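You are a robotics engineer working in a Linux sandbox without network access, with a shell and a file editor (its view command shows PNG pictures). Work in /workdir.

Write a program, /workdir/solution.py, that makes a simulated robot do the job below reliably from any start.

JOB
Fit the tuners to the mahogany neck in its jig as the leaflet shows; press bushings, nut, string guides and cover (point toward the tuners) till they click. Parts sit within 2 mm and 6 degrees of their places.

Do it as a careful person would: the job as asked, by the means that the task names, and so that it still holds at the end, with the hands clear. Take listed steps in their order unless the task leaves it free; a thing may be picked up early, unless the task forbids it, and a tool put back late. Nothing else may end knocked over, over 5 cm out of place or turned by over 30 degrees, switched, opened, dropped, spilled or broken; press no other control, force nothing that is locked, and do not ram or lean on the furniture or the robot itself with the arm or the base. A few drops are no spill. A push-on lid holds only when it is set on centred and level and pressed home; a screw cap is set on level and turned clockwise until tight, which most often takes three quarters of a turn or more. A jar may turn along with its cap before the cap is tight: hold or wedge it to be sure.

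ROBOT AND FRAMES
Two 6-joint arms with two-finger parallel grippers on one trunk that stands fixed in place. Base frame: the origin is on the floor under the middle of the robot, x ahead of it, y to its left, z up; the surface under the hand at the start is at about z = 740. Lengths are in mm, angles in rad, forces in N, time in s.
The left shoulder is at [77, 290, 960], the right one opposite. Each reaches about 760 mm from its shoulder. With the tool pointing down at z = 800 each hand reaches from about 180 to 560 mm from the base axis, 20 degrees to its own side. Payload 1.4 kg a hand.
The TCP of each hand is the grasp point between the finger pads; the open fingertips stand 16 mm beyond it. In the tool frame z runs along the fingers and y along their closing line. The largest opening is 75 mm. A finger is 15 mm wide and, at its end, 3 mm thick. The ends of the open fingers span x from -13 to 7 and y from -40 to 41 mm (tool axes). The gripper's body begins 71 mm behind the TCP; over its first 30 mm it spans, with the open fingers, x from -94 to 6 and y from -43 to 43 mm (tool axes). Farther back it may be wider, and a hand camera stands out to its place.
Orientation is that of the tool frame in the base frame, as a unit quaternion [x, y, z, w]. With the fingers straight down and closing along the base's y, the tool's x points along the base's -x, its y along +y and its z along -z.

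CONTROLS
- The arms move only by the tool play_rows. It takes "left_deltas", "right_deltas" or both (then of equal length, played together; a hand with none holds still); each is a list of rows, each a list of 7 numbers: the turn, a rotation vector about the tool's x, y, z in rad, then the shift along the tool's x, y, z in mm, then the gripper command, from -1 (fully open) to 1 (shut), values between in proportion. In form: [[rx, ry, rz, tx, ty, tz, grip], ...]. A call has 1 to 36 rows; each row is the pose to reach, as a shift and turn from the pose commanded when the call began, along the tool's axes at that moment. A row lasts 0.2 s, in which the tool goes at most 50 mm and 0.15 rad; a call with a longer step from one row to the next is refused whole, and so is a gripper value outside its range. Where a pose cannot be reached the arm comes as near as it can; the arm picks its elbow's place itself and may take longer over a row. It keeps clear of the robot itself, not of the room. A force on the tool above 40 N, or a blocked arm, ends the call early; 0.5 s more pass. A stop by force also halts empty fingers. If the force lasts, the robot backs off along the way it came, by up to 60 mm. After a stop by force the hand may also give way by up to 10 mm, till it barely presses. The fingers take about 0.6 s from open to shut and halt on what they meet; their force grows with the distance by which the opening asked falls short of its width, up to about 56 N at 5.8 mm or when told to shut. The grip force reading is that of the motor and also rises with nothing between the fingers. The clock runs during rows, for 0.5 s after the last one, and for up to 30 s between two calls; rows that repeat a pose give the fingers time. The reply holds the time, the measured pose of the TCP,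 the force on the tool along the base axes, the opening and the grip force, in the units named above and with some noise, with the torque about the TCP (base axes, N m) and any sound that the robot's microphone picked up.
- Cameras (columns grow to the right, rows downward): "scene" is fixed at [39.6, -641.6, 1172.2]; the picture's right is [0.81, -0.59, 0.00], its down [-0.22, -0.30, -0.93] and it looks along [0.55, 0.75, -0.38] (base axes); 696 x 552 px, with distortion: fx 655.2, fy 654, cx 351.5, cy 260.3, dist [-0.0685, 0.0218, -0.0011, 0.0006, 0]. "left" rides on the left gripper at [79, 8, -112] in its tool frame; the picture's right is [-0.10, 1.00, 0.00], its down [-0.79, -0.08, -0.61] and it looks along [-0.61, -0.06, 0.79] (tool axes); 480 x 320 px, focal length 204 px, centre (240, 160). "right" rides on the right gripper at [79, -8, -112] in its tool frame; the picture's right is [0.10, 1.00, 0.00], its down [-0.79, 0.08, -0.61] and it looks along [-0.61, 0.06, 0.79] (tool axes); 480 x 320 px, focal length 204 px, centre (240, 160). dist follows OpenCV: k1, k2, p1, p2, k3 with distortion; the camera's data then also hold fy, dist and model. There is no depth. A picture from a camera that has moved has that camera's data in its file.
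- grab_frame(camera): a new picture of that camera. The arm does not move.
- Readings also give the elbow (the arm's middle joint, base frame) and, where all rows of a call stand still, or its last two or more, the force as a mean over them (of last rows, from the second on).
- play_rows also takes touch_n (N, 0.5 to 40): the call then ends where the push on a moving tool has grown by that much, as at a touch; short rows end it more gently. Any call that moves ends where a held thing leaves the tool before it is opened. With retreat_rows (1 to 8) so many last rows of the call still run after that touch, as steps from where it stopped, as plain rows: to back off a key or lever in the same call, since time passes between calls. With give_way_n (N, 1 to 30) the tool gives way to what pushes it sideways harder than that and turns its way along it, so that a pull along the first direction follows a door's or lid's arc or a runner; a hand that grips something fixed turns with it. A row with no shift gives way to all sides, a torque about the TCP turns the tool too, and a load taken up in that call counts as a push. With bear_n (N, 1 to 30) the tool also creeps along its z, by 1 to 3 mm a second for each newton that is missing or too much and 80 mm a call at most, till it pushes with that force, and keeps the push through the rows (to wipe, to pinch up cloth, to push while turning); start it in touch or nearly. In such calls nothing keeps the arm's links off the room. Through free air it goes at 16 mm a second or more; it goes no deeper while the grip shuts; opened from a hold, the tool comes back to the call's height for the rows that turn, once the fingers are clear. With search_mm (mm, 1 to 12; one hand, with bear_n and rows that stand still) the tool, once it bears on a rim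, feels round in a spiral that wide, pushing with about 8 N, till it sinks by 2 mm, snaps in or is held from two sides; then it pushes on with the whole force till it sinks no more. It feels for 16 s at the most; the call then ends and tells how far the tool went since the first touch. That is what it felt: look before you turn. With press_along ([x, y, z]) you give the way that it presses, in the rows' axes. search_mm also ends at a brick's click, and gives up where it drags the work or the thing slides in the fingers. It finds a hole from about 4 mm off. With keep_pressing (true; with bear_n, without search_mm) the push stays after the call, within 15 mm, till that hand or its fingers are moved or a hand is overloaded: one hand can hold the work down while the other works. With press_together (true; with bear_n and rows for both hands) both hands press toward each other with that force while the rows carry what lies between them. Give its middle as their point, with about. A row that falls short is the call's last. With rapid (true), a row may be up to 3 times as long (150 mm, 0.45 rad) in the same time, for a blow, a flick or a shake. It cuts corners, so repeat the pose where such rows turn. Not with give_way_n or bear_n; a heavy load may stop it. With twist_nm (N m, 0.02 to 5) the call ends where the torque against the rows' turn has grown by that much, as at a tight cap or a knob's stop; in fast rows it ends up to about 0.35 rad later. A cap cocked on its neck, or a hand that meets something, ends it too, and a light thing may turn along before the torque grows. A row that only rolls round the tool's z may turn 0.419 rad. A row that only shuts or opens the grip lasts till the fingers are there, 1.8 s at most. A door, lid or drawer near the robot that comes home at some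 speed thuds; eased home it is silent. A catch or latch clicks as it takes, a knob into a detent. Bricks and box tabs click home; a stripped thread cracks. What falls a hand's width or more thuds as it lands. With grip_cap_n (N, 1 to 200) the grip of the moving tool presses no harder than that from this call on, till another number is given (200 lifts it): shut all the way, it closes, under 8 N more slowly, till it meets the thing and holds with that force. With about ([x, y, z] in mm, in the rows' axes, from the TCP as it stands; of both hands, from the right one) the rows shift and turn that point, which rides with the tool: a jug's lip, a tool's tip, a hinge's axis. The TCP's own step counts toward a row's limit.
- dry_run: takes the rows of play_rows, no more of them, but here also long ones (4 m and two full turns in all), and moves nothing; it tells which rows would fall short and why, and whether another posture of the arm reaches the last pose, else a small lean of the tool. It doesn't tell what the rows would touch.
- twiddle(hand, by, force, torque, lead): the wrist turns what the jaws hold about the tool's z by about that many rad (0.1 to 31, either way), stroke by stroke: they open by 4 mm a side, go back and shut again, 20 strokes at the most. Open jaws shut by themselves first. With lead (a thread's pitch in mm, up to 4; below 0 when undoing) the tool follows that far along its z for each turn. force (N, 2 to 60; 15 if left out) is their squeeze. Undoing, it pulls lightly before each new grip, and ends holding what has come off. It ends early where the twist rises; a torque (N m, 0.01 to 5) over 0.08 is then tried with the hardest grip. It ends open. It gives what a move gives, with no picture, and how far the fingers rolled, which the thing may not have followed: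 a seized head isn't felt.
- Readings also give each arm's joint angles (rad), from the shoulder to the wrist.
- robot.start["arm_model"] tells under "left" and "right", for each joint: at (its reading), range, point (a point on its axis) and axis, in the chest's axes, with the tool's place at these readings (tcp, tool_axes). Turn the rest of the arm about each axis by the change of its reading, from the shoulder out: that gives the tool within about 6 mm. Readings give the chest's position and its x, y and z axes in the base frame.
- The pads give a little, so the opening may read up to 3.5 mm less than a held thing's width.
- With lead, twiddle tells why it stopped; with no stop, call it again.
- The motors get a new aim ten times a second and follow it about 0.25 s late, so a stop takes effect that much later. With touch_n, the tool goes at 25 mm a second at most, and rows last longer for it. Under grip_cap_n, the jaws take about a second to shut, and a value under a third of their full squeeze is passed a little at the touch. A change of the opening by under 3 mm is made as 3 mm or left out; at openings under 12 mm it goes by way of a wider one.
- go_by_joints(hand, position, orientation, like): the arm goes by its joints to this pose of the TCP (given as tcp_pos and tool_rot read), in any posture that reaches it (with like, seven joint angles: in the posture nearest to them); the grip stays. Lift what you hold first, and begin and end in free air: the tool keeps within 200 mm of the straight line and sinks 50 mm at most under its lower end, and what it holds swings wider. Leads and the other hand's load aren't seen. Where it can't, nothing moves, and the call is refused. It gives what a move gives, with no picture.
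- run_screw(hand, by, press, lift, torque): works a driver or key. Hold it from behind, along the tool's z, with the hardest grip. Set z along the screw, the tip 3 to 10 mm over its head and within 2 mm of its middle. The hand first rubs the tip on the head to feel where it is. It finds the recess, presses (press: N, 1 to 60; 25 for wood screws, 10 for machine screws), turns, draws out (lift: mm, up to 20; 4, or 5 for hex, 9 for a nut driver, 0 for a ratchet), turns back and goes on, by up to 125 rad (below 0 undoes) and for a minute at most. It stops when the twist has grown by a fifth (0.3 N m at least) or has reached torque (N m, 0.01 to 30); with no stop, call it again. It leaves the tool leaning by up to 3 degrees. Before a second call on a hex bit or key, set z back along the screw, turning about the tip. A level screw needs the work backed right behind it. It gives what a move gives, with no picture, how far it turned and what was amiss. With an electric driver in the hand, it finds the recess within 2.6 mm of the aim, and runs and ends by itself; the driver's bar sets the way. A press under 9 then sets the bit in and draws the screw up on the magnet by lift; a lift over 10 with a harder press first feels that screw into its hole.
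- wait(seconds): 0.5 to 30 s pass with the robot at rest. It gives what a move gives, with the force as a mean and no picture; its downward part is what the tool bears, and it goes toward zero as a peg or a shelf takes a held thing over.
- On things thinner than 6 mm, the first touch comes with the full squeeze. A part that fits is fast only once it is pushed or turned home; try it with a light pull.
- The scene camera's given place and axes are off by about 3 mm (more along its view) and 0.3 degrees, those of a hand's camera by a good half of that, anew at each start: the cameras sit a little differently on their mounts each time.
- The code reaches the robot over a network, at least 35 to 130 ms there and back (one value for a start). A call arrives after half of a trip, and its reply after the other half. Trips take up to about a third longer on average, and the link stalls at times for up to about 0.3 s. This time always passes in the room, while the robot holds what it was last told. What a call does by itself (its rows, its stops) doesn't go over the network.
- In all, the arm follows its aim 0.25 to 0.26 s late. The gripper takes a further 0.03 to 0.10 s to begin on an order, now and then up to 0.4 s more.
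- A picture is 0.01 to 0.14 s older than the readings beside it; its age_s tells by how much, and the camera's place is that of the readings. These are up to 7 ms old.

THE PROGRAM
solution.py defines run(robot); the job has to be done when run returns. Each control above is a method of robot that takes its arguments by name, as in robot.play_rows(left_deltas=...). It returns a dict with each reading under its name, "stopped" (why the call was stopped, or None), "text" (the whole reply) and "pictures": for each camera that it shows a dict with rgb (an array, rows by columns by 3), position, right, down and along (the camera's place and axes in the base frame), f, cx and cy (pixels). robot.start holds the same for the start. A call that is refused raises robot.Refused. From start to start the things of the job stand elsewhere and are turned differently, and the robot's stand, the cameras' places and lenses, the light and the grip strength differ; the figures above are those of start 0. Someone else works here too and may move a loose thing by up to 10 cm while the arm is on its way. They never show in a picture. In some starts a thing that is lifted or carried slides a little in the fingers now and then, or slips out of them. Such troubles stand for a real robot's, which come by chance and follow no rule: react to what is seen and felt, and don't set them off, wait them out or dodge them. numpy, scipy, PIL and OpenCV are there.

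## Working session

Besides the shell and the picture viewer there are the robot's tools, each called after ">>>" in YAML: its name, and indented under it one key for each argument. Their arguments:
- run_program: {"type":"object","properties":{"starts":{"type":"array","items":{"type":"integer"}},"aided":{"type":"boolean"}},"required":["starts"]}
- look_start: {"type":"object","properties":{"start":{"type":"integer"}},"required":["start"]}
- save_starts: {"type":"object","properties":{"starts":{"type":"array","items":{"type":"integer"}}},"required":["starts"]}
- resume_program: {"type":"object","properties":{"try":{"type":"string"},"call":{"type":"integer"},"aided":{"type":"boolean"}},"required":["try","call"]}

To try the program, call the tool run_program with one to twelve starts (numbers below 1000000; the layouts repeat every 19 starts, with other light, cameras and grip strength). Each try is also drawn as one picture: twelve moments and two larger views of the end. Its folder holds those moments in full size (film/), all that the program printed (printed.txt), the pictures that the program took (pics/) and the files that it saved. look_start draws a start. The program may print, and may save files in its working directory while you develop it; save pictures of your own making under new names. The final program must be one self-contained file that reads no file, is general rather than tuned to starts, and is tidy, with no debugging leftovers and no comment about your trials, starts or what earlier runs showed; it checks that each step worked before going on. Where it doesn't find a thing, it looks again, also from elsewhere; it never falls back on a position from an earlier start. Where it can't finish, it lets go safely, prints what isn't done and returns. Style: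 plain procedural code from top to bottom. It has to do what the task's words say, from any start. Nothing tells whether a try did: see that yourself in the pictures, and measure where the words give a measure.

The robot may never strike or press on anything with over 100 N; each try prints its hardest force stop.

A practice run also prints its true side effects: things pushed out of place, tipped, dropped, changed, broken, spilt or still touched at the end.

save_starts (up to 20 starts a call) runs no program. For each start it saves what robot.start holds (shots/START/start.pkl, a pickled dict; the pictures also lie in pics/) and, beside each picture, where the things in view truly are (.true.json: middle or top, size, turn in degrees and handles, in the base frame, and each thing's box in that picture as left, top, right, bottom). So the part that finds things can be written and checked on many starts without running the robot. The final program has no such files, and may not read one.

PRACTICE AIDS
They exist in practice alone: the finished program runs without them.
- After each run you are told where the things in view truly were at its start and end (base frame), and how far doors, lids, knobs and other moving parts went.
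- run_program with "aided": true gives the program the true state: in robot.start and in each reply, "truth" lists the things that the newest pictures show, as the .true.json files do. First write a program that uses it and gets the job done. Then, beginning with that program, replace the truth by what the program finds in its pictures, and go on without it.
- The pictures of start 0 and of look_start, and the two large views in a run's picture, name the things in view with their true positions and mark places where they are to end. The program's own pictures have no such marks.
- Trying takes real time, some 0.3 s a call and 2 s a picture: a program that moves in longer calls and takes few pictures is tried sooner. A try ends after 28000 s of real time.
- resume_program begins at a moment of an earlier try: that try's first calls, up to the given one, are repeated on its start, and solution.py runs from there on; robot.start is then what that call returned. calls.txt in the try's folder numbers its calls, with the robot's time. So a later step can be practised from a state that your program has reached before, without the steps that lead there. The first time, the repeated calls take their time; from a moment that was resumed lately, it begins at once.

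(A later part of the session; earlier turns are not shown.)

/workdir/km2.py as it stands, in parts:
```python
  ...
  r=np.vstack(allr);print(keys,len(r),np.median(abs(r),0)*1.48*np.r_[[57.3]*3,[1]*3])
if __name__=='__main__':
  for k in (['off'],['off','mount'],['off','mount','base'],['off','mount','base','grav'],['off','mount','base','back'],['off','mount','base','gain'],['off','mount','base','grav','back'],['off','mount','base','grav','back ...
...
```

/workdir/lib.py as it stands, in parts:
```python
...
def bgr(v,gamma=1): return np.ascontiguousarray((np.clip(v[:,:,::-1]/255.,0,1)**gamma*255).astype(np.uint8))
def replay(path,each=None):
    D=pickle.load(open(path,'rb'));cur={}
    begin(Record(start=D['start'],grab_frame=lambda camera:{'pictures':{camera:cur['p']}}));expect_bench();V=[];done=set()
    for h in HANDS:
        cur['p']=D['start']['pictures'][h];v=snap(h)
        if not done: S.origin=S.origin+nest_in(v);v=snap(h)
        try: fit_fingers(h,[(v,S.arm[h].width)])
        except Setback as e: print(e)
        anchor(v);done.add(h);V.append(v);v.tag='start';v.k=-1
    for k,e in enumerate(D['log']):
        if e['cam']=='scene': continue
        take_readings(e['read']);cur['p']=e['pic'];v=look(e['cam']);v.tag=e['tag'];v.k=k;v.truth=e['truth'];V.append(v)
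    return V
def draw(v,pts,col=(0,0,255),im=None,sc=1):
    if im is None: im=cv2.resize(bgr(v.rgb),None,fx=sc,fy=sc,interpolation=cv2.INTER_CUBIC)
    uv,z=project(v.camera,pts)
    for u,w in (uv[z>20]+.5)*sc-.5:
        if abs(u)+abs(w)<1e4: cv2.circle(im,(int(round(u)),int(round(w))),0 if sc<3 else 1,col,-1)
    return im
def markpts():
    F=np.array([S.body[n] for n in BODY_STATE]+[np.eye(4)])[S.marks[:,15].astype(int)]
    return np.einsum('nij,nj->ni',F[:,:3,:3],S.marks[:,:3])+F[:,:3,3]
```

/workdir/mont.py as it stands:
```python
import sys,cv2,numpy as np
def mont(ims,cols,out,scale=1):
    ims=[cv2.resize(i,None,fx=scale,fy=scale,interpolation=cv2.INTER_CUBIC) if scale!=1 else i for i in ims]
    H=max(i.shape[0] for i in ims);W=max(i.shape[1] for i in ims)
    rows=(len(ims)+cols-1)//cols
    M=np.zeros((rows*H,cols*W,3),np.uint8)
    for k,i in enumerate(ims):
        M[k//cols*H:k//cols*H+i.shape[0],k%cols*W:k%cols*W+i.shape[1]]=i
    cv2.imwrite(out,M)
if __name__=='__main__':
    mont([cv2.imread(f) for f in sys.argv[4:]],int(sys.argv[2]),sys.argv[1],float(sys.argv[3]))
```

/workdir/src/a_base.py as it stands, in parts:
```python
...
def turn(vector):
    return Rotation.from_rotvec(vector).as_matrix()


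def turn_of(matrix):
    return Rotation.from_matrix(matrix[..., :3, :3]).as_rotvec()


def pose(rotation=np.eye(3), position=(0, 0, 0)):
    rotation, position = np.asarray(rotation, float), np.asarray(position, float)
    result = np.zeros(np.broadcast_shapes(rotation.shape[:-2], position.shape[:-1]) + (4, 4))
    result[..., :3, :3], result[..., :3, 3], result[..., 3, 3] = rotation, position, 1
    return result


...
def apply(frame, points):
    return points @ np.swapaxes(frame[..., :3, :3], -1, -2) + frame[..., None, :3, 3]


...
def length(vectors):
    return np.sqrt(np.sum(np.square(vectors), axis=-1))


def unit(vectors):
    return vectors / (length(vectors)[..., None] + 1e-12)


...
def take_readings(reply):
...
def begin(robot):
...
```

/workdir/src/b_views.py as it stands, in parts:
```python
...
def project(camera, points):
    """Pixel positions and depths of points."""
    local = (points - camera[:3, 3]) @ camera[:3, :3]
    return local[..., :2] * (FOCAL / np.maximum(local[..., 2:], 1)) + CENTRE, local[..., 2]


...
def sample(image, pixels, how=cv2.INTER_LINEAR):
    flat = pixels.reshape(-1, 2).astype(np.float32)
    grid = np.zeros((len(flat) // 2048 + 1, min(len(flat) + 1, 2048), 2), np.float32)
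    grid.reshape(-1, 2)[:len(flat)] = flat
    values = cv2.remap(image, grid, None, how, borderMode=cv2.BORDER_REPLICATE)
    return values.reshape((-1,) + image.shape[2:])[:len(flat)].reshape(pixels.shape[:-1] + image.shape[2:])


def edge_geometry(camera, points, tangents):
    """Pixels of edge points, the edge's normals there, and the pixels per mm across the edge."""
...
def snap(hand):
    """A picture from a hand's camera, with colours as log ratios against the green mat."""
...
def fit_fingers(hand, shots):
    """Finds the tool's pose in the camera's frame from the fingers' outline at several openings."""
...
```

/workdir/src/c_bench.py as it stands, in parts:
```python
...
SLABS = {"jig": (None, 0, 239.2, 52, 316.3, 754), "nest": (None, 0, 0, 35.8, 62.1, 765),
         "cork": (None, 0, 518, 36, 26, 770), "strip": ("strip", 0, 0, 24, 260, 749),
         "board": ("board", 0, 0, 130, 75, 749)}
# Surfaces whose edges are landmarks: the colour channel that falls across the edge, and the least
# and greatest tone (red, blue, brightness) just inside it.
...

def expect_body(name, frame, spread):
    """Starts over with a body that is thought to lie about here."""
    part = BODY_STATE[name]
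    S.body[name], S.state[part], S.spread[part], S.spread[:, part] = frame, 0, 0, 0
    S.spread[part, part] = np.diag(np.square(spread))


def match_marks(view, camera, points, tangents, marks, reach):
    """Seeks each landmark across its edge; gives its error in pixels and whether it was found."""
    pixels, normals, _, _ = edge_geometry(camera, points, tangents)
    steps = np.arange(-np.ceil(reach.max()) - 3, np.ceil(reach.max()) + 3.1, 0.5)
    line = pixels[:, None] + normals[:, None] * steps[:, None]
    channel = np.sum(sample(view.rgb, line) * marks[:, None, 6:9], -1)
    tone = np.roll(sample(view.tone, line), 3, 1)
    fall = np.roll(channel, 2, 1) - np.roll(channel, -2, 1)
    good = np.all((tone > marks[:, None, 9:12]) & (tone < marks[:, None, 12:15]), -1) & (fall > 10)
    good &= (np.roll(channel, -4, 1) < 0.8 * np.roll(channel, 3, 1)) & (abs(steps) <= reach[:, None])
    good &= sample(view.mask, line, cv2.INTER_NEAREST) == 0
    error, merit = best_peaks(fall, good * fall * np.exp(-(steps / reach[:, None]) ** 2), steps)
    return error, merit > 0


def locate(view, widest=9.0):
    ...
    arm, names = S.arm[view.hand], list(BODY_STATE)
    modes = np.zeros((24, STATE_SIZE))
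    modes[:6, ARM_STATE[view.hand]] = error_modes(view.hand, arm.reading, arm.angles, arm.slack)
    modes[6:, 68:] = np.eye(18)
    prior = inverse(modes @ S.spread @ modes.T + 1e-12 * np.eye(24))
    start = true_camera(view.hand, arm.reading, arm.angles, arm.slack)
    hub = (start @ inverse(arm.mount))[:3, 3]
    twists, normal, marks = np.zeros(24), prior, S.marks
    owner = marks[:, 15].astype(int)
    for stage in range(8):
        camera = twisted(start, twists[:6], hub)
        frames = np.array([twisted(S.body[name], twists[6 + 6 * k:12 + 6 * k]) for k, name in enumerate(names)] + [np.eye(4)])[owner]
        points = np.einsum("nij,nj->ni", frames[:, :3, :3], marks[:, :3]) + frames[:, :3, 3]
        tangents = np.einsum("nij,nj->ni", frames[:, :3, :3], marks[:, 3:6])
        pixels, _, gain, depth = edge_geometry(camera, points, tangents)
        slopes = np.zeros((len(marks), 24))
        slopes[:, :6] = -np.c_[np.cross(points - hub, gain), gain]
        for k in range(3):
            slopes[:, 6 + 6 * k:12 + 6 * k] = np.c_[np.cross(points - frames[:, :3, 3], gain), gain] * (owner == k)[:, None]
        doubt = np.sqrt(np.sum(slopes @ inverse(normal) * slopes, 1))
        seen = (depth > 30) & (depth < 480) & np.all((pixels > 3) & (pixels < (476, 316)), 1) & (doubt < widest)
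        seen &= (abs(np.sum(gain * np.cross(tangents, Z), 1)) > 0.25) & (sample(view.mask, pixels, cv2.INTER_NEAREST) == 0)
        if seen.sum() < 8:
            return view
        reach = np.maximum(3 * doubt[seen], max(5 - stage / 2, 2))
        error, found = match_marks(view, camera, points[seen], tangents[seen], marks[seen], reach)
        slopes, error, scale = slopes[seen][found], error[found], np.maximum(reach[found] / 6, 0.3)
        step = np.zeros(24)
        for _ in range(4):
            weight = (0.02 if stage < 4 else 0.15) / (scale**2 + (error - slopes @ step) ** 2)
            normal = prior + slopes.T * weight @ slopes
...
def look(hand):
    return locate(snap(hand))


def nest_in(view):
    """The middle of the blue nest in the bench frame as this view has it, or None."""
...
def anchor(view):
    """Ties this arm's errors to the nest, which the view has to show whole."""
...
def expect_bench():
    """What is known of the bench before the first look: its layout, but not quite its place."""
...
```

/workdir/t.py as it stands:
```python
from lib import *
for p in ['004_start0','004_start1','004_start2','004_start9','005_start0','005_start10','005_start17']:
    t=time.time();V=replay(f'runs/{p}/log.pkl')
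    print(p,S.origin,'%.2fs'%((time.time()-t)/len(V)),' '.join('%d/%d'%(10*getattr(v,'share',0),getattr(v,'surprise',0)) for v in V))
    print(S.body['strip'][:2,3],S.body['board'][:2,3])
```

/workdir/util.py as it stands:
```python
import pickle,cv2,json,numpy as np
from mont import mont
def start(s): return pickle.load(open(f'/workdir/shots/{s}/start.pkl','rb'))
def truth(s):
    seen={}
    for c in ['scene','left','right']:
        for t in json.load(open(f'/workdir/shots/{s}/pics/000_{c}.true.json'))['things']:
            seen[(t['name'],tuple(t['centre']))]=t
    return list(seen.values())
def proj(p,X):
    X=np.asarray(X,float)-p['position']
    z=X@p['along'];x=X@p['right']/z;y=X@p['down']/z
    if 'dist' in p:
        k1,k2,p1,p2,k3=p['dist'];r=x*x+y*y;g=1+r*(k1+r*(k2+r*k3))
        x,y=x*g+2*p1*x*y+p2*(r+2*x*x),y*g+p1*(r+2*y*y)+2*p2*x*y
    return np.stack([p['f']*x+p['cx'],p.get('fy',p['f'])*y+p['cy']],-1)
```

```bash
cd /workdir; python - <<'E'
s=open('lib.py').read()
a=s.index('def replay');b=s.index('def draw')
s=s[:a]+'''def replay(path,each=None):
    D=pickle.load(open(path,'rb'));cur={}
    begin(Record(start=D['start'],grab_frame=lambda camera:{'pictures':{camera:cur['p']}}));expect_bench();V=[];first=True
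    for h in HANDS[::-1]:
        cur['p']=D['start']['pictures'][h];v=snap(h);n=nest_in(v)
        try: fit_fingers(h,[(v,S.arm[h].width)])
        except Setback as e: print(e)
        if n is None: print('no nest',h);continue
        if first: S.origin=S.origin+n;v=snap(h);first=False
        anchor(v);V.append(v);v.tag='start';v.k=-1
    for k,e in enumerate(D['log']):
        if e['cam']=='scene': continue
        take_readings(e['read']);cur['p']=e['pic'];v=look(e['cam']);v.tag=e['tag'];v.k=k;v.truth=e['truth'];V.append(v)
    return V
'''+s[b:]
open('lib.py','w').write(s)
E
sed -i "s/'004_start0','004_start1','004_start2',//" t.py; OMP_NUM_THREADS=1 python t.py
```

```text
no nest left
004_start9 [564.45 -88.48   0.  ] 0.02s 9/6 0/0 0/0 0/0 0/0 0/0 0/0 0/0 0/0 0/0 0/0 0/0 0/0 0/0 0/0 0/0 0/0 0/0 0/0 0/0 0/0 0/0 0/0 0/0 0/0 0/0 0/0 0/0 0/0 0/0 0/0 0/0 0/0 0/0 0/0 0/0 0/0 8/3 7/0 8/4 8/1 6/2 7/1 8/1 8/1 8/7 8/0 8/0 8/1 7/2 6/2 7/0 7/3 8/2 8/1 9/2 9/3 7/1 7/0 8/0 8/3 7/0 7/1 7/1 8/1 8/0 8/0 8/5 8/2 8/4 8/0 8/2 6/1
[-127.7   183.69] [  -2.7  -188.39]
005_start0 [479.66 -29.66   0.  ] 0.03s 7/5 6/29 8/3 8/2 5/5 5/0 5/1 6/1 8/0 8/0 7/0 7/0 7/0 7/2 9/2 7/1 7/4 6/2 7/1 5/1 8/1 8/0 7/2 7/0 7/1 6/1 7/1 8/1 7/1 8/1 7/1 7/3 0/0 0/0 0/0 0/0 0/0 7/1 7/3 6/11 4/5 3/4 4/10 7/10 6/2 6/12 3/2 7/1 8/3
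[-130.4   203.83] [  -8.67 -174.21]
005_start10 [451.47  -3.58   0.  ] 0.02s 7/3 7/3 8/4 8/4 8/1 8/0 8/0 8/3 8/0 9/0 9/0 9/0 9/0 9/1 9/3 8/0 8/1 7/0 8/2 8/1 9/1 9/0 9/0 8/0 9/0 8/3 5/3 0/0 0/0 0/0 4/0 4/0 6/1 7/1 6/1 7/0 5/0 8/0 7/0 8/0 6/1 5/0 4/0 6/0 7/1 7/1 7/0 5/0 6/0 7/0 9/1 7/0 6/1 8/0 8/1 0/0 0/0
[-130.08  187.78] [   3.37 -187.51]
005_start17 [425.18 -84.31   0.  ] 0.02s 8/3 8/15 8/1 6/1 7/1 7/0 7/0 8/4 9/3 7/0 8/0 6/1 7/1 8/3 7/2 9/5 9/3 9/0 8/1 8/3 7/0 9/1 7/2 9/1 8/5 2/0 1/0 6/0 0/0 0/0 0/0 7/2 8/3 8/2 7/2 7/2 7/0 6/0 7/0 7/0 8/1 7/2 9/0 0/0 0/0 10/3 6/1 7/0 7/0 9/0 8/0 8/0 9/1 6/2 8/2 9/2 9/3 0/0 0/0 9/1
[-129.59  188.  ] [   3.56 -186.99]
```

```bash
cd /workdir; cat >> lib.py <<'E'
def ortho(V,x0,x1,y0,y1,z,sc,F=np.eye(4),pw=6):
    # picture right = +y, down = +x (so that it is seen from above, unmirrored)
    gy,gx=np.meshgrid(np.arange(y0,y1,1/sc),np.arange(x0,x1,1/sc));P=apply(F,np.stack([gx,gy,gx*0+z],-1).reshape(-1,3)).reshape(gx.shape+(3,));A=0;W=1e-30
    for v in V:
        if v.matches<60: continue
        uv,d=project(v.camera,P);ok=(d>20)&(uv[...,0]>0)&(uv[...,0]<479)&(uv[...,1]>0)&(uv[...,1]<319)
        uv=uv.astype('f4');ok&=cv2.remap(v.mask,uv,None,0)==0
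        w=ok*((v.camera[2,3]-P[...,2])/np.maximum(d,20)**3*1e4)**pw
        A=A+cv2.remap(v.rgb,uv,None,cv2.INTER_CUBIC)*w[...,None];W=W+w
    return A/W[...,None]
def grid(im,x0,y0,sc,step=10):
    for k in range(int(np.ceil(y0/step)),int((y0+im.shape[1]/sc)/step)+1):
        u=int(round((k*step-y0)*sc));cv2.line(im,(u,0),(u,8),(0,255,255));cv2.putText(im,str(k*step),(u-10,20),0,.4,(0,255,255))
        for j in range(int(np.ceil(x0/step)),int((x0+im.shape[0]/sc)/step)+1):
            w=int(round((j*step-x0)*sc));cv2.drawMarker(im,(u,w),(0,255,255),0,3)
            cv2.putText(im,str(j*step),(2,w+4),0,.4,(0,255,255))
    return im
E
cat > t.py <<'E'
from lib import *
V=replay('runs/004_start2/log.pkl')
print([t for t in truth(2) if 'neck' in t['name']],S.origin)
a=grid(bgr(ortho(V,-45,45,-90,90,765,6),.7),-45,-90,6)
b=grid(bgr(ortho(V,80,180,-110,110,778,6),.7),80,-110,6)
mont([a,b],1,'v/a.png')
E
OMP_NUM_THREADS=1 python t.py
```

```text
[{'name': 'mahogany neck', 'centre': [483.0, 54.0, 777.0], 'size': [618.0, 78.0, 27.0], 'yaw': -89.0, 'tilt': 0, 'foot_top_z': [764.0, 791.0], 'box': [194, 136, 425, 183]}] [ 320.59 -176.51    0.  ]
```

View /workdir/v/a.png

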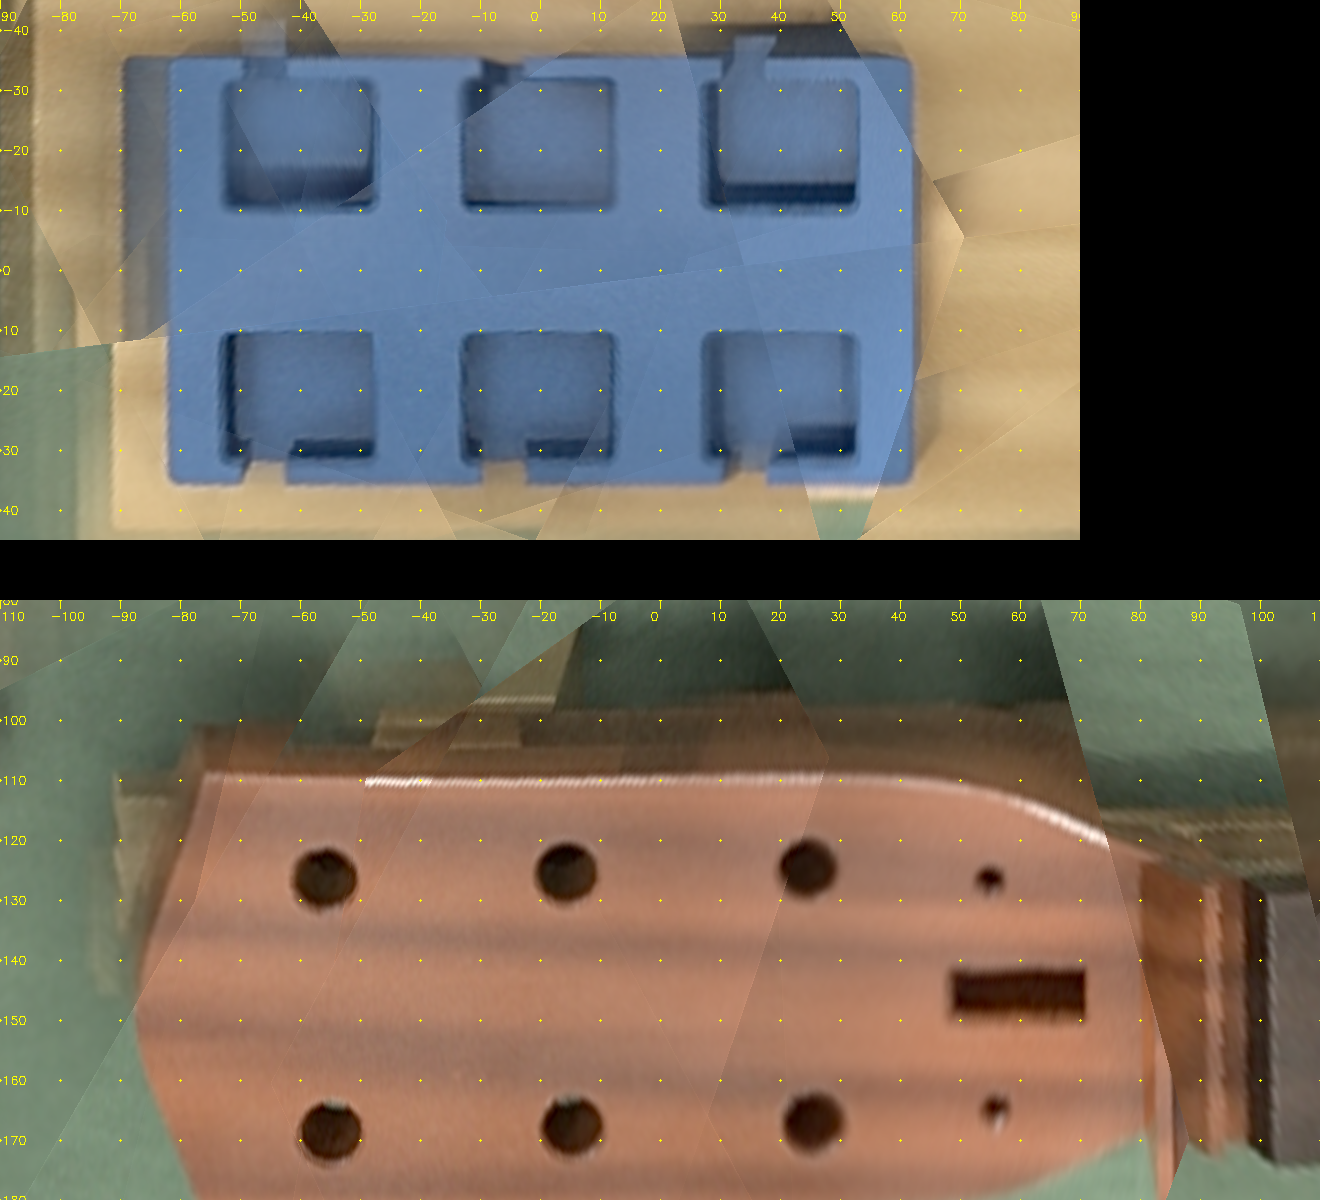

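```bash
cd /workdir; cat > t.py <<'E'
from lib import *
V=replay('runs/004_start2/log.pkl')
F=pose(turn(Z*1.15*DEG),[146.3,-15.2,0])
a=grid(bgr(ortho(V,-45,45,90,330,790,6,F),.7),-45,90,6)
b=grid(bgr(ortho(V,-45,45,330,570,790,6,F),.7),-45,330,6)
c=grid(bgr(ortho(V,-30,30,-270,270,749,2.66,S.body['strip']),.7),-30,-270,2.66,20)
cv2.imwrite('v/a.png',np.vstack([a[:,:1430],b[:,:1430],c[:,:1430]]))
E
OMP_NUM_THREADS=1 python t.py
```

```text
(no output)
```

View /workdir/v/a.png

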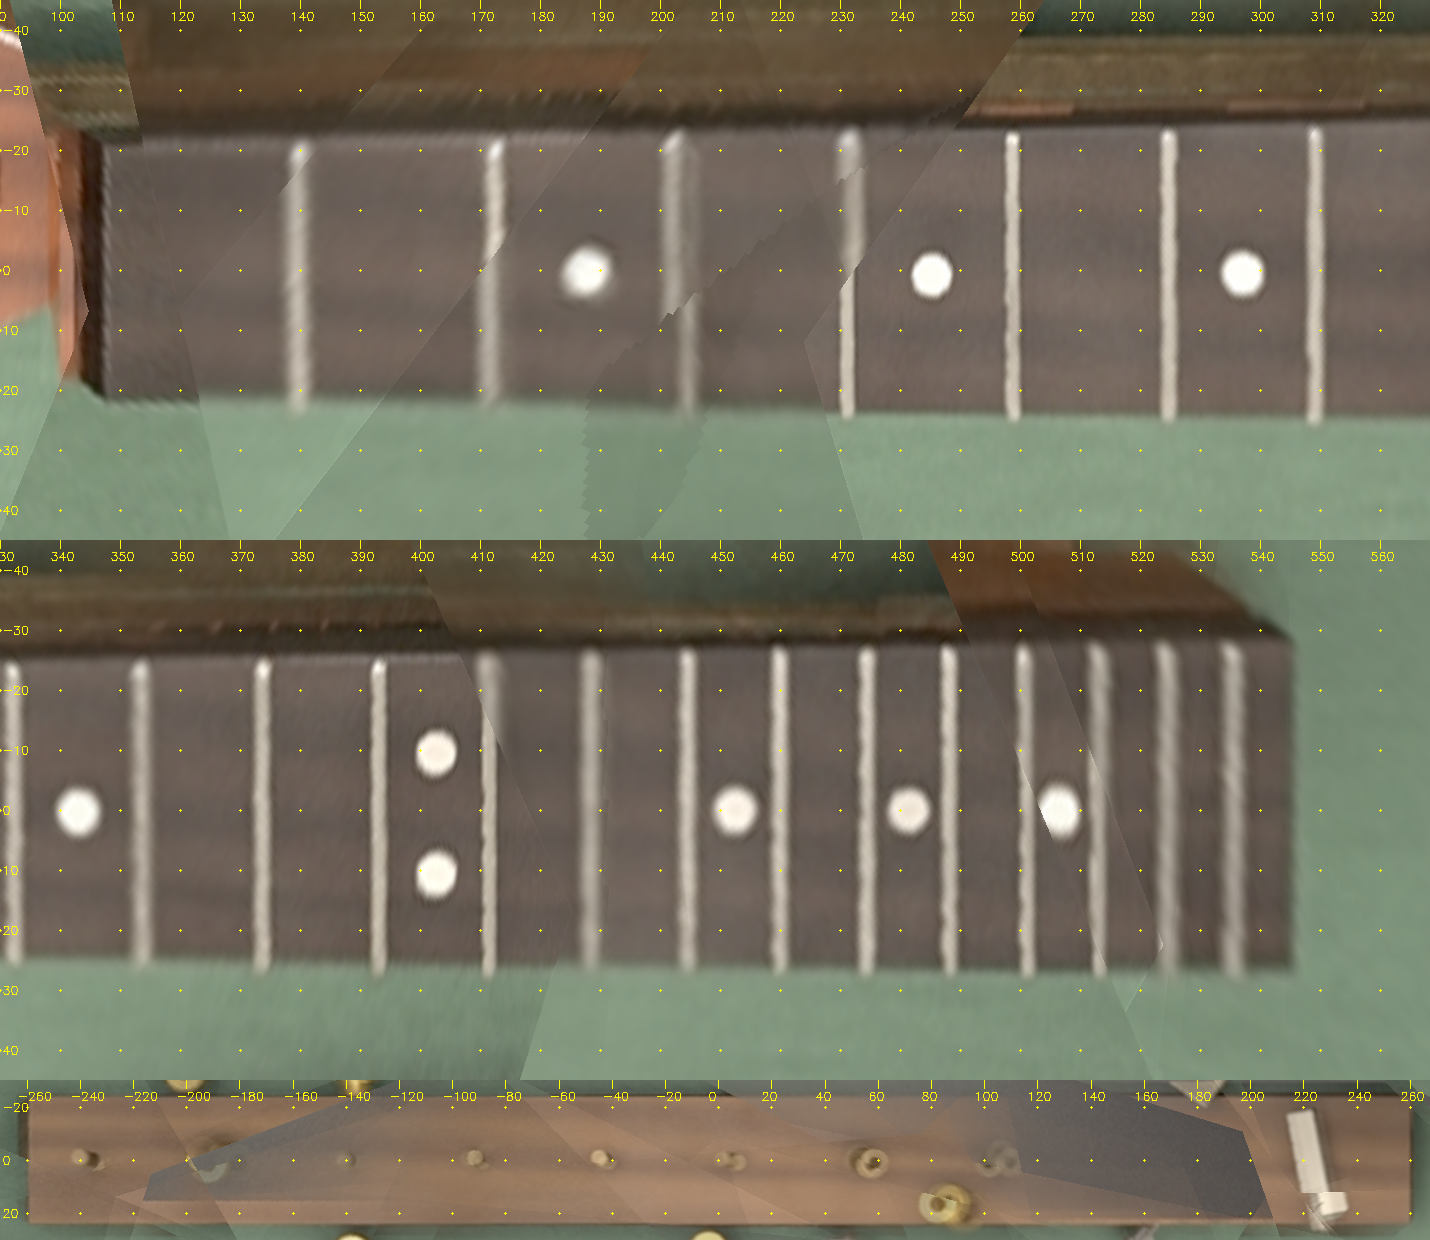

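```bash
cd /workdir; python - <<'E'
s=open('src/c_bench.py').read()
a=s.index('# Surfaces whose');b=s.index('def expect_body')
s=s[:a]+'''# Surfaces whose edges are landmarks: the colour channel that falls across the edge, the least and
# greatest tone (red, blue, brightness) just inside it, and whether only its far edges will do.
SURFACES = {"jig": (1, 0, 0, 0.25, -9, -0.1, 9, -0.03, 9, 0), "nest": (-1, 0, 1, -9, 0.35, -9, 9, 9, 9, 0),
            "cork": (1, 0, 0, 0.45, -9, -0.4, 9, 9, 9, 0), "strip": (1, 0, 0, 0.36, -9, -0.8, 9, 9, 0.45, 0),
            "board": (1, 0, 0, 0.36, -9, -0.8, 9, 9, 0.45, 0), "mahogany": (1, 0, 0, 0.6, -9, -1.1, 9, 9, 0.3, 0),
            "fret": (1, 0, 0, 0.15, -0.2, -0.3, 0.7, 0.4, 9, 0), "rosewood": (0, -1, 0, 0.2, -0.05, -1.7, 0.9, 0.6, -0.3, 1)}

# The neck's frame has its origin under the headstock, midway between the middle post holes.
HEAD_TOP, FINGERBOARD_TOP, NECK_END = 14.0, 26.0, 546.0
POSTS = [(x, y) for y in (-40, 0, 40) for x in (21, -21)]
GUIDE_HOLES = [(19, 71), (-19, 71)]
CAVITY = (4.0, 64, 86)  # half width, from, to
NUT_EDGE = 106.0
HEAD_SIDE = [(0, -72), (37.8, -61), (36.7, -20), (36.7, 20), (36.7, 50), (35.5, 62), (33, 73), (29, 83), (24, 93)]


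def outline_marks(body, surface, corners, spacing, closed=True):
    """Landmarks along a level outline that has the surface on its left, seen from above."""
    corners, rows = np.array(corners, float), []
    for start, end in zip(corners, np.roll(corners, -1, 0) if closed else corners[1:]):
        count = max(round(length(end - start) / spacing), 1)
        for share in (np.arange(count) + 0.5) / count:
            rows.append(np.r_[start + share * (end - start), unit(end - start), SURFACES[surface],
                              list(BODY_STATE).index(body) if body else -1])
    return np.array(rows)


def rectangle(x, y, wide, long, height):
    return [[x + i * wide, y + j * long, height] for i, j in ((-1, -1), (1, -1), (1, 1), (-1, 1))]


def circle(x, y, radius, height, count):
    angles, reach = np.arange(count) * 2 * np.pi / count, radius / np.cos(np.pi / count)
    return np.c_[x + reach * np.cos(angles), y + reach * np.sin(angles), np.full(count, height)]


def bench_marks():
    return np.vstack([outline_marks(body, name, rectangle(*slab), 4 if name == "nest" else 6)
                      for name, (body, *slab) in SLABS.items()])


def neck_half_width(y):
    return 21.5 + (y - NUT_EDGE) * 6 / (NECK_END - NUT_EDGE)


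def neck_marks():
    side = [(x, y, HEAD_TOP) for x, y in HEAD_SIDE]
    holes = [circle(x, y, 5, HEAD_TOP, 12) for x, y in POSTS] + [circle(x, y, 2.2, HEAD_TOP, 8) for x, y in GUIDE_HOLES]
    holes.append(rectangle(0, (CAVITY[1] + CAVITY[2]) / 2, CAVITY[0], (CAVITY[2] - CAVITY[1]) / 2, HEAD_TOP))
    frets = NUT_EDGE + 610 * (1 - 2 ** (-np.arange(22) / 12))
    marks = [outline_marks("neck", "mahogany", [(-x, y, z) for x, y, z in side[:0:-1]] + side, 5, False)]
    marks += [outline_marks("neck", "mahogany", hole[::-1], 3) for hole in holes]
    marks += [outline_marks("neck", "fret", [(-15 * k, y - 1.3 * k, FINGERBOARD_TOP + 0.6), (15 * k, y - 1.3 * k, FINGERBOARD_TOP + 0.6)], 8, False)
              for y in frets[1:] for k in (1, -1)]
    marks += [outline_marks("neck", "fret", circle(0, frets[n - 1:n + 1].mean(), 3.5, FINGERBOARD_TOP, 8), 9) for n in (3, 5, 7, 9, 15, 17, 19)]
    marks.append(outline_marks("neck", "rosewood", [(k * neck_half_width(y), y, FINGERBOARD_TOP) for k, y in (
        (1, NUT_EDGE), (1, NECK_END), (-1, NECK_END), (-1, NUT_EDGE))], 7, False))
    return np.vstack(marks)


'''+s[b:]
s=s.replace("good &= (np.roll(channel, -4, 1) < 0.8 * np.roll(channel, 3, 1)) & (abs(steps) <= reach[:, None])",
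"inner, outer = np.roll(channel, 3, 1), np.roll(channel, -4, 1)\n    good &= (inner - outer > 0.2 * np.maximum(abs(inner), abs(outer))) & (abs(steps) <= reach[:, None])")
s=s.replace("marks[:, 15].astype(int)","marks[:, 16].astype(int)")
s=s.replace("""        seen &= (abs(np.sum(gain * np.cross(tangents, Z), 1)) > 0.25) & (sample(view.mask, pixels, cv2.INTER_NEAREST) == 0)
""","""        outward = np.cross(tangents, Z)
        seen &= (np.sum(gain * outward, 1) > 0.25) & (sample(view.mask, pixels, cv2.INTER_NEAREST) == 0)
        seen &= (marks[:, 15] == 0) | (np.sum(outward * (points - camera[:3, 3]), 1) > 0)
""")
open('src/c_bench.py','w').write(s)
s=open('lib.py').read().replace('S.marks[:,15]','S.marks[:,16]').replace("    for k,e in enumerate(D['log']):\n        if e['cam']=='scene'","    if each: each()\n    for k,e in enumerate(D['log']):\n        if e['cam']=='scene'");open('lib.py','w').write(s)
E
cat > nk.py <<'E'
import lib
from lib import *
G=vars(lib)
def place_neck(V):
    # coarse search over x,y,yaw by edge strength
    m=neck_marks();best=[]
    hyp=np.array([[x,y,a] for x in np.arange(100,165,2.) for y in np.arange(-40,30,2.) for a in np.arange(-3.5,3.6,.5)*DEG])
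    P=np.array([[x,y,14.] for x,y in POSTS]+[[0,y,26.] for y in (187.5,245.3,297,343,452.5,481.3,506.5)]);sg=np.r_[[-1]*6,[1]*7]
    F=pose(turn(np.outer(hyp[:,2],Z)),np.c_[hyp[:,:2],764+0*hyp[:,0]]);W=apply(F,P);sc=0
    for v in V:
        if v.matches<80: continue
        g=v.tone[...,2];g=(cv2.GaussianBlur(g,(0,0),1.5)-cv2.GaussianBlur(g,(0,0),5))*(v.mask==0);uv,d=project(v.camera,W)
        sc=sc+(sample(g,uv)*sg*(d>20)).sum(1)
    return F[sc.argmax()]
Hs=0;bs=0
par=[('HEAD_TOP',None),('FINGERBOARD_TOP',None),('NECK_END',None),('NUT_EDGE',None)]
ALL=[]
for p in ['004_start0','004_start1','004_start2','005_start10','005_start17']:
    V=replay(f'runs/{p}/log.pkl');F=place_neck(V[::2])
    def each():
        expect_body('neck',F,[.002,.005,.01,1.5,1.5,1.]);S.marks=np.vstack([S.marks,neck_marks()])
    V=replay(f'runs/{p}/log.pkl',each);F=S.body['neck'];print(p,F[:3,3],turn_of(F)/DEG,' '.join('%d'%(10*getattr(v,'share',0)) for v in V))
    m=neck_marks();P=apply(F,m[:,:3]);Tn=m[:,3:6]@F[:3,:3].T
    for v in V:
        if v.matches<80: continue
        uv,n,gain,d=edge_geometry(v.camera,P,Tn);out=np.cross(Tn,Z)
        ok=(d>30)&(d<260)&np.all((uv>3)&(uv<(476,316)),1)&((gain*out).sum(1)>.5)&((m[:,15]==0)|((out*(P-v.camera[:3,3])).sum(1)>0))
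        if ok.sum()<3: continue
        e,f=match_marks(v,v.camera,P[ok],Tn[ok],m[ok],np.full(ok.sum(),3.));i=np.nonzero(ok)[0][f]
        ALL.append(np.c_[i,e[f],gain[i]@F[:3,:3],(gain*out).sum(1)[i]])
    pickle.dump((V,F,S.body),open(f'/tmp/{p}.pkl','wb'))
A=np.vstack(ALL);i=A[:,0].astype(int);p=m[i];maho=p[:,9]==.6;fret=p[:,9]==.15;rose=p[:,15]==1
def rep(name,sel,cols='xyzo',sym=False):
    J=A[sel][:,2:6].copy()
    if sym: J[:,0]*=np.sign(p[sel,0])
    J=J[:,['xyzo'.index(c) for c in cols]];e=A[sel,1];w=np.ones(len(e))
    for _ in range(8): x=np.linalg.solve(J.T*w@J+1e-3*np.eye(len(cols)),J.T@(w*e));w=1/(.1+(e-J@x)**2)
    print(name,sel.sum(),dict(zip(cols,np.round(x,2).tolist())),'res %.2f'%np.median(abs(e-J@x)))
for x,y in POSTS: rep(f'post{x,y}',maho&(length(p[:,:2]-[x,y])<6))
for x,y in GUIDE_HOLES: rep(f'guide{x,y}',maho&(length(p[:,:2]-[x,y])<3))
cv=maho&(abs(p[:,0])<5)&(p[:,1]>60);rep('cav sides',cv&(abs(p[:,4])>.9),'xzo');rep('cav ends',cv&(abs(p[:,4])<.1),'yzo')
for (x0,y0),(x1,y1) in zip(HEAD_SIDE,HEAD_SIDE[1:]): rep(f'side{y0,y1}',maho&(p[:,1]>y0)&(p[:,1]<y1)&((abs(p[:,0])>27)|(p[:,1]<-55)|(p[:,1]>87)),'zo')
for y0,y1 in ((110,210),(210,320),(320,420),(420,546)):
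    r=(p[:,1]>y0)&(p[:,1]<y1);rep(f'fret{y0}',fret&r&(p[:,2]>FINGERBOARD_TOP+.1),'yzo');rep('dot',fret&r&(p[:,2]<FINGERBOARD_TOP+.1));rep('rose',rose&r&(abs(p[:,4])>.9),'zo')
rep('end',rose&(abs(p[:,4])<.1),'o')
E
OMP_NUM_THREADS=1 python nk.py
```

```text
004_start0 [115.83   3.68 764.02] [ 0.08 -0.2   0.6 ] 7 6 4 4 4 4 5 5 7 4 4 4 5 6 7 5 5 3 5 3 4 6 5 5 4 3 2 3 2 3 6 5 6 5 5 5 4 6 6 7 6 6 6 6 7 7 7 6 6 6 5 5 6 6 6 5 4 3 6 7 6 5 6 8 5 6 6 6 6 8 8 8 5 5
004_start1 [116.14  -2.02 764.19] [ 0.01  0.16 -1.38] 8 7 9 8 8 7 6 6 8 7 6 7 8 7 6 5 5 6 6 7 8 6 8 8 6 8 8 7 7 6 6 5 5 6 7 8 9 7 8 7 6 5 6 6 7 7 7 7 5 6 7 8 7 9 8 8 8 7 7 7 7 3 7 8 7 8 8 8 7 7 6 8 6 6
004_start2 [145.8  -15.16 764.33] [ 0.01 -0.04  1.18] 8 8 8 9 7 7 7 5 7 7 8 9 9 7 9 8 6 9 8 7 8 6 7 8 5 7 6 7 8 9 9 8 8 8 8 8 8 8 3 5 6 7 6 6 7 7 6 8 9 9 8 8 6 6 7 7 8 8 8 7 7 8 8 9 8 8 8 8 7 7 8 7 8 5
005_start10 [141.48 -19.14 764.14] [ 0.01  0.08 -0.65] 7 7 8 8 7 7 8 7 8 8 7 7 8 6 8 7 7 7 8 7 8 8 7 7 9 6 2 2 7 6 4 4 5 7 6 7 5 8 4 6 5 5 4 4 6 7 7 5 5 4 7 6 4 6 7 4 5
005_start17 [114.75  10.33 763.57] [-0.11  0.08 -0.53] 8 8 8 5 6 5 7 6 8 6 7 6 7 5 7 8 7 7 7 6 6 8 6 7 7 1 1 3 2 6 4 8 8 7 7 6 4 6 7 5 7 6 6 0 0 2 4 6 7 4 7 7 6 4 5 6 7 4 4 6
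post(21, -40) 312 {'x': 0.17, 'y': 0.16, 'z': 0.05, 'o': 0.21} res 0.24
post(-21, -40) 439 {'x': 0.3, 'y': 0.1, 'z': 0.03, 'o': 0.31} res 0.21
post(21, 0) 318 {'x': 0.07, 'y': 0.2, 'z': -0.02, 'o': 0.27} res 0.23
post(-21, 0) 361 {'x': 0.16, 'y': 0.13, 'z': -0.02, 'o': 0.2} res 0.28
post(21, 40) 233 {'x': -0.05, 'y': 0.2, 'z': 0.12, 'o': 0.36} res 0.27
post(-21, 40) 308 {'x': 0.01, 'y': 0.12, 'z': 0.08, 'o': 0.21} res 0.23
guide(19, 71) 147 {'x': -0.11, 'y': -0.56, 'z': 0.08, 'o': -0.08} res 0.23
guide(-19, 71) 200 {'x': 0.22, 'y': -0.7, 'z': 0.11, 'o': -0.05} res 0.24
cav sides 333 {'x': -0.35, 'z': 0.46, 'o': -0.02} res 0.23
cav ends 149 {'y': -0.87, 'z': -0.15, 'o': -0.25} res 0.30
side(-72, -61) 427 {'z': -0.14, 'o': 0.12} res 0.48
side(-61, -20) 344 {'z': 0.15, 'o': 0.79} res 0.24
side(-20, 20) 309 {'z': 0.2, 'o': 0.27} res 0.17
side(20, 50) 187 {'z': 0.19, 'o': -0.06} res 0.22
side(50, 62) 55 {'z': -0.2, 'o': -0.51} res 0.17
side(62, 73) 64 {'z': -0.32, 'o': -0.34} res 0.17
side(73, 83) 87 {'z': -0.74, 'o': -0.57} res 0.21
side(83, 93) 62 {'z': 0.05, 'o': -0.02} res 0.20
fret110 638 {'y': 0.02, 'z': 0.32, 'o': 0.14} res 0.22
dot 186 {'x': 0.25, 'y': -0.03, 'z': 0.08, 'o': -0.01} res 0.24
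rose 225 {'z': -0.15, 'o': -0.22} res 0.19
fret210 760 {'y': -0.02, 'z': 0.04, 'o': 0.05} res 0.33
dot 324 {'x': 0.28, 'y': 0.03, 'z': -0.01, 'o': -0.07} res 0.24
rose 216 {'z': -0.13, 'o': -0.05} res 0.20
fret320 767 {'y': -0.1, 'z': 0.05, 'o': 0.18} res 0.26
dot 154 {'x': 0.2, 'y': 0.02, 'z': -0.02, 'o': -0.04} res 0.22
rose 144 {'z': -0.27, 'o': 0.03} res 0.19
fret420 811 {'y': -0.06, 'z': -0.07, 'o': 0.02} res 0.26
dot 222 {'x': 0.44, 'y': -0.02, 'z': -0.19, 'o': -0.09} res 0.20
rose 100 {'z': -0.34, 'o': 0.21} res 0.15
end 28 {'o': -0.81} res 0.15
```

```bash
cd /workdir; python - <<'E'
s=open('src/c_bench.py').read()
s=s.replace("14.0, 26.0, 546.0","14.0, 26.0, 545.2").replace("[(19, 71), (-19, 71)]","[(19, 70.2), (-19, 70.2)]").replace("(4.0, 64, 86)","(4.0, 63, 85)").replace("NUT_EDGE = 106.0","NUT_EDGE = 105.9")
s=s.replace("[(0, -72), (37.8, -61), (36.7, -20), (36.7, 20), (36.7, 50), (35.5, 62), (33, 73), (29, 83), (24, 93)]","[(0, -72.2), (38.7, -61), (37.2, -20), (36.7, 20), (36.5, 50), (35, 62), (32.5, 73), (28.7, 83), (24, 93)]").replace("circle(x, y, 5, HEAD_TOP","circle(x, y, 4.8, HEAD_TOP").replace("circle(x, y, 2.2, HEAD","circle(x, y, 2.25, HEAD")
open('src/c_bench.py','w').write(s)
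E
cat > crops.py <<'E'
from lib import *
def crop(v,c,half,out=180):
    uv,d=project(v.camera,np.array(c));r=half*204/d
    if d<20 or not(r*.6<uv[0]<480-r*.6 and r*.5<uv[1]<320): return None
    if v.mask[int(np.clip(uv[1],0,319)),int(uv[0])]: return None
    k=out/(2*r);A=np.array([[k,0,out/2-.5-k*uv[0]],[0,k,out/2-.5-k*uv[1]]])
    return cv2.warpAffine(bgr(v.rgb,.8),A,(out,out),flags=cv2.INTER_CUBIC),d,A
def load(p):
    V,F,B=pickle.load(open(f'/tmp/{p}.pkl','rb'));s=int(p.split('start')[1]);tr=truth(s)
    n=[t for t in tr if 'neck' in t['name']][0];off=np.array(n['centre'])-apply(F,np.array([[0,236.6,13.]]))[0];off[2]=0
    return V,F,B,off
if __name__=='__main__':
  ims=[]
  for p in ['005_start10','005_start17','004_start2','004_start0']:
    V,F,B,off=load(p)
    for name,half in eval(sys.argv[1]):
        c=[]
        for v in V:
            if v.matches<40: continue
            for t in getattr(v,'truth',None) or []:
                if name in t['name']:
                    r=crop(v,t['centre']-off,half,200)
                    if r: cv2.putText(r[0],'%d'%t['tilt'],(2,12),0,.4,(255,255,255));c.append(r)
        c.sort(key=lambda r:r[1]);ims+=[r[0] for r in c[:int(sys.argv[2])]]
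  mont(ims,9,'v/a.png')
E
python crops.py "[('bushing',11),('guide',12),('cover',22),('nut',26)]" 4
```

```text
(no output)
```

View /workdir/v/a.png

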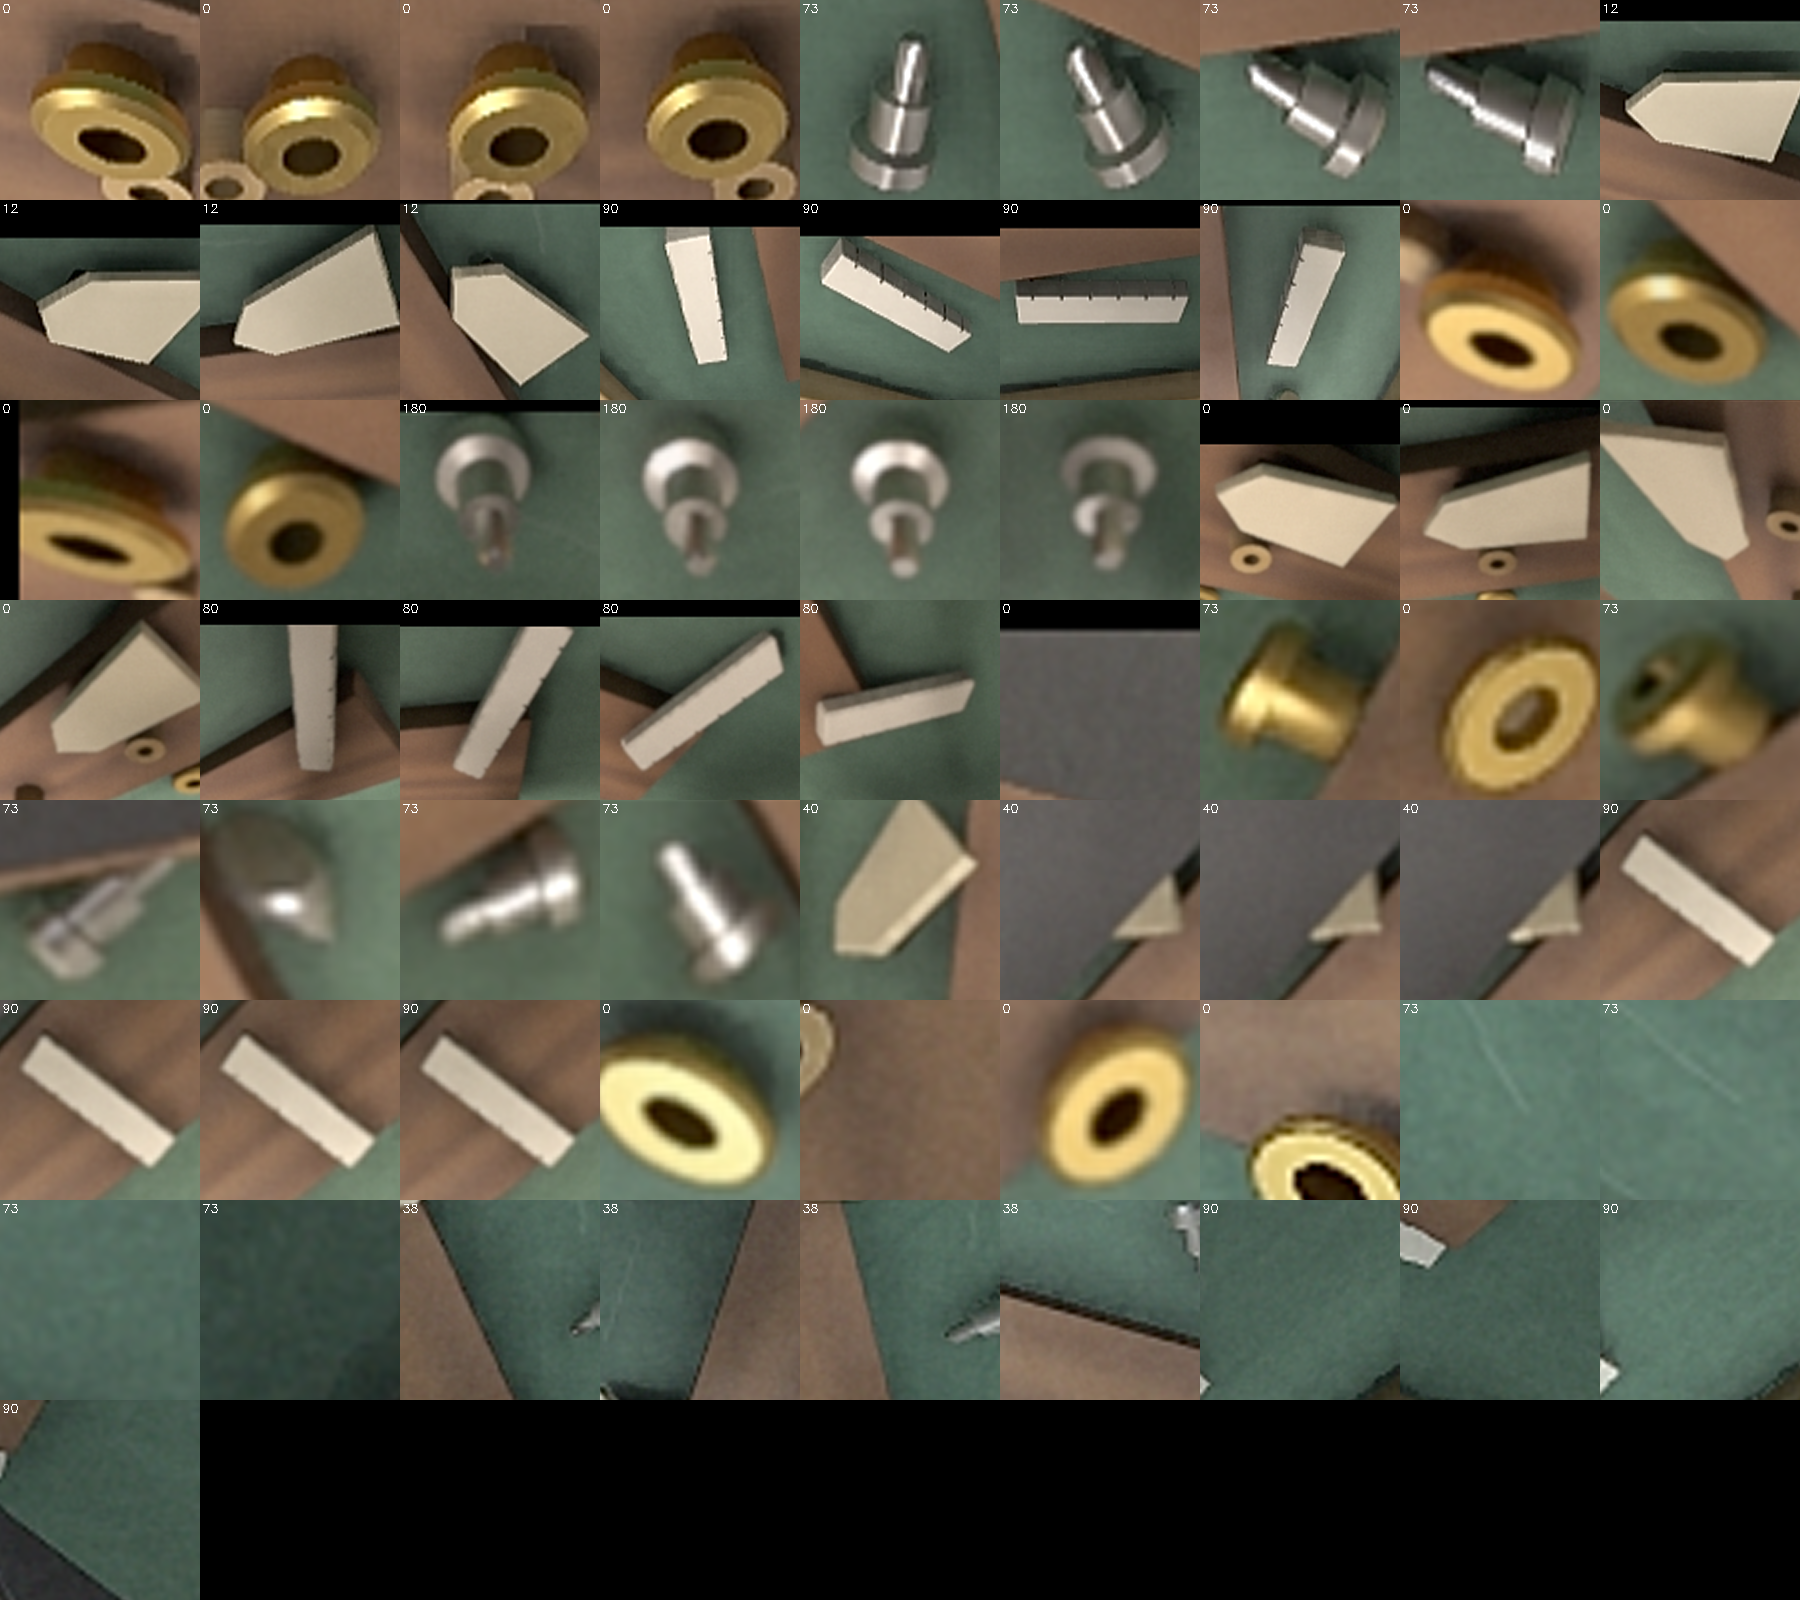

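```bash
cd /workdir; sed -i "s/for p in \['005_start10','005_start17','004_start2','004_start0'\]/for p in sys.argv[3:]/" crops.py; python crops.py "[('bass',33),('treble',33)]" 9 005_start10 005_start17
cat > t.py <<'E'
from lib import *
V,F,B=pickle.load(open('/tmp/004_start0.pkl','rb'));S.body=B;S.marks=np.vstack([bench_marks(),neck_marks()])
mont([draw(V[k],markpts()) for k in (3,15,30,45,55,65)],3,'v/b.png')
E
python t.py
```

```text
(no output)
```

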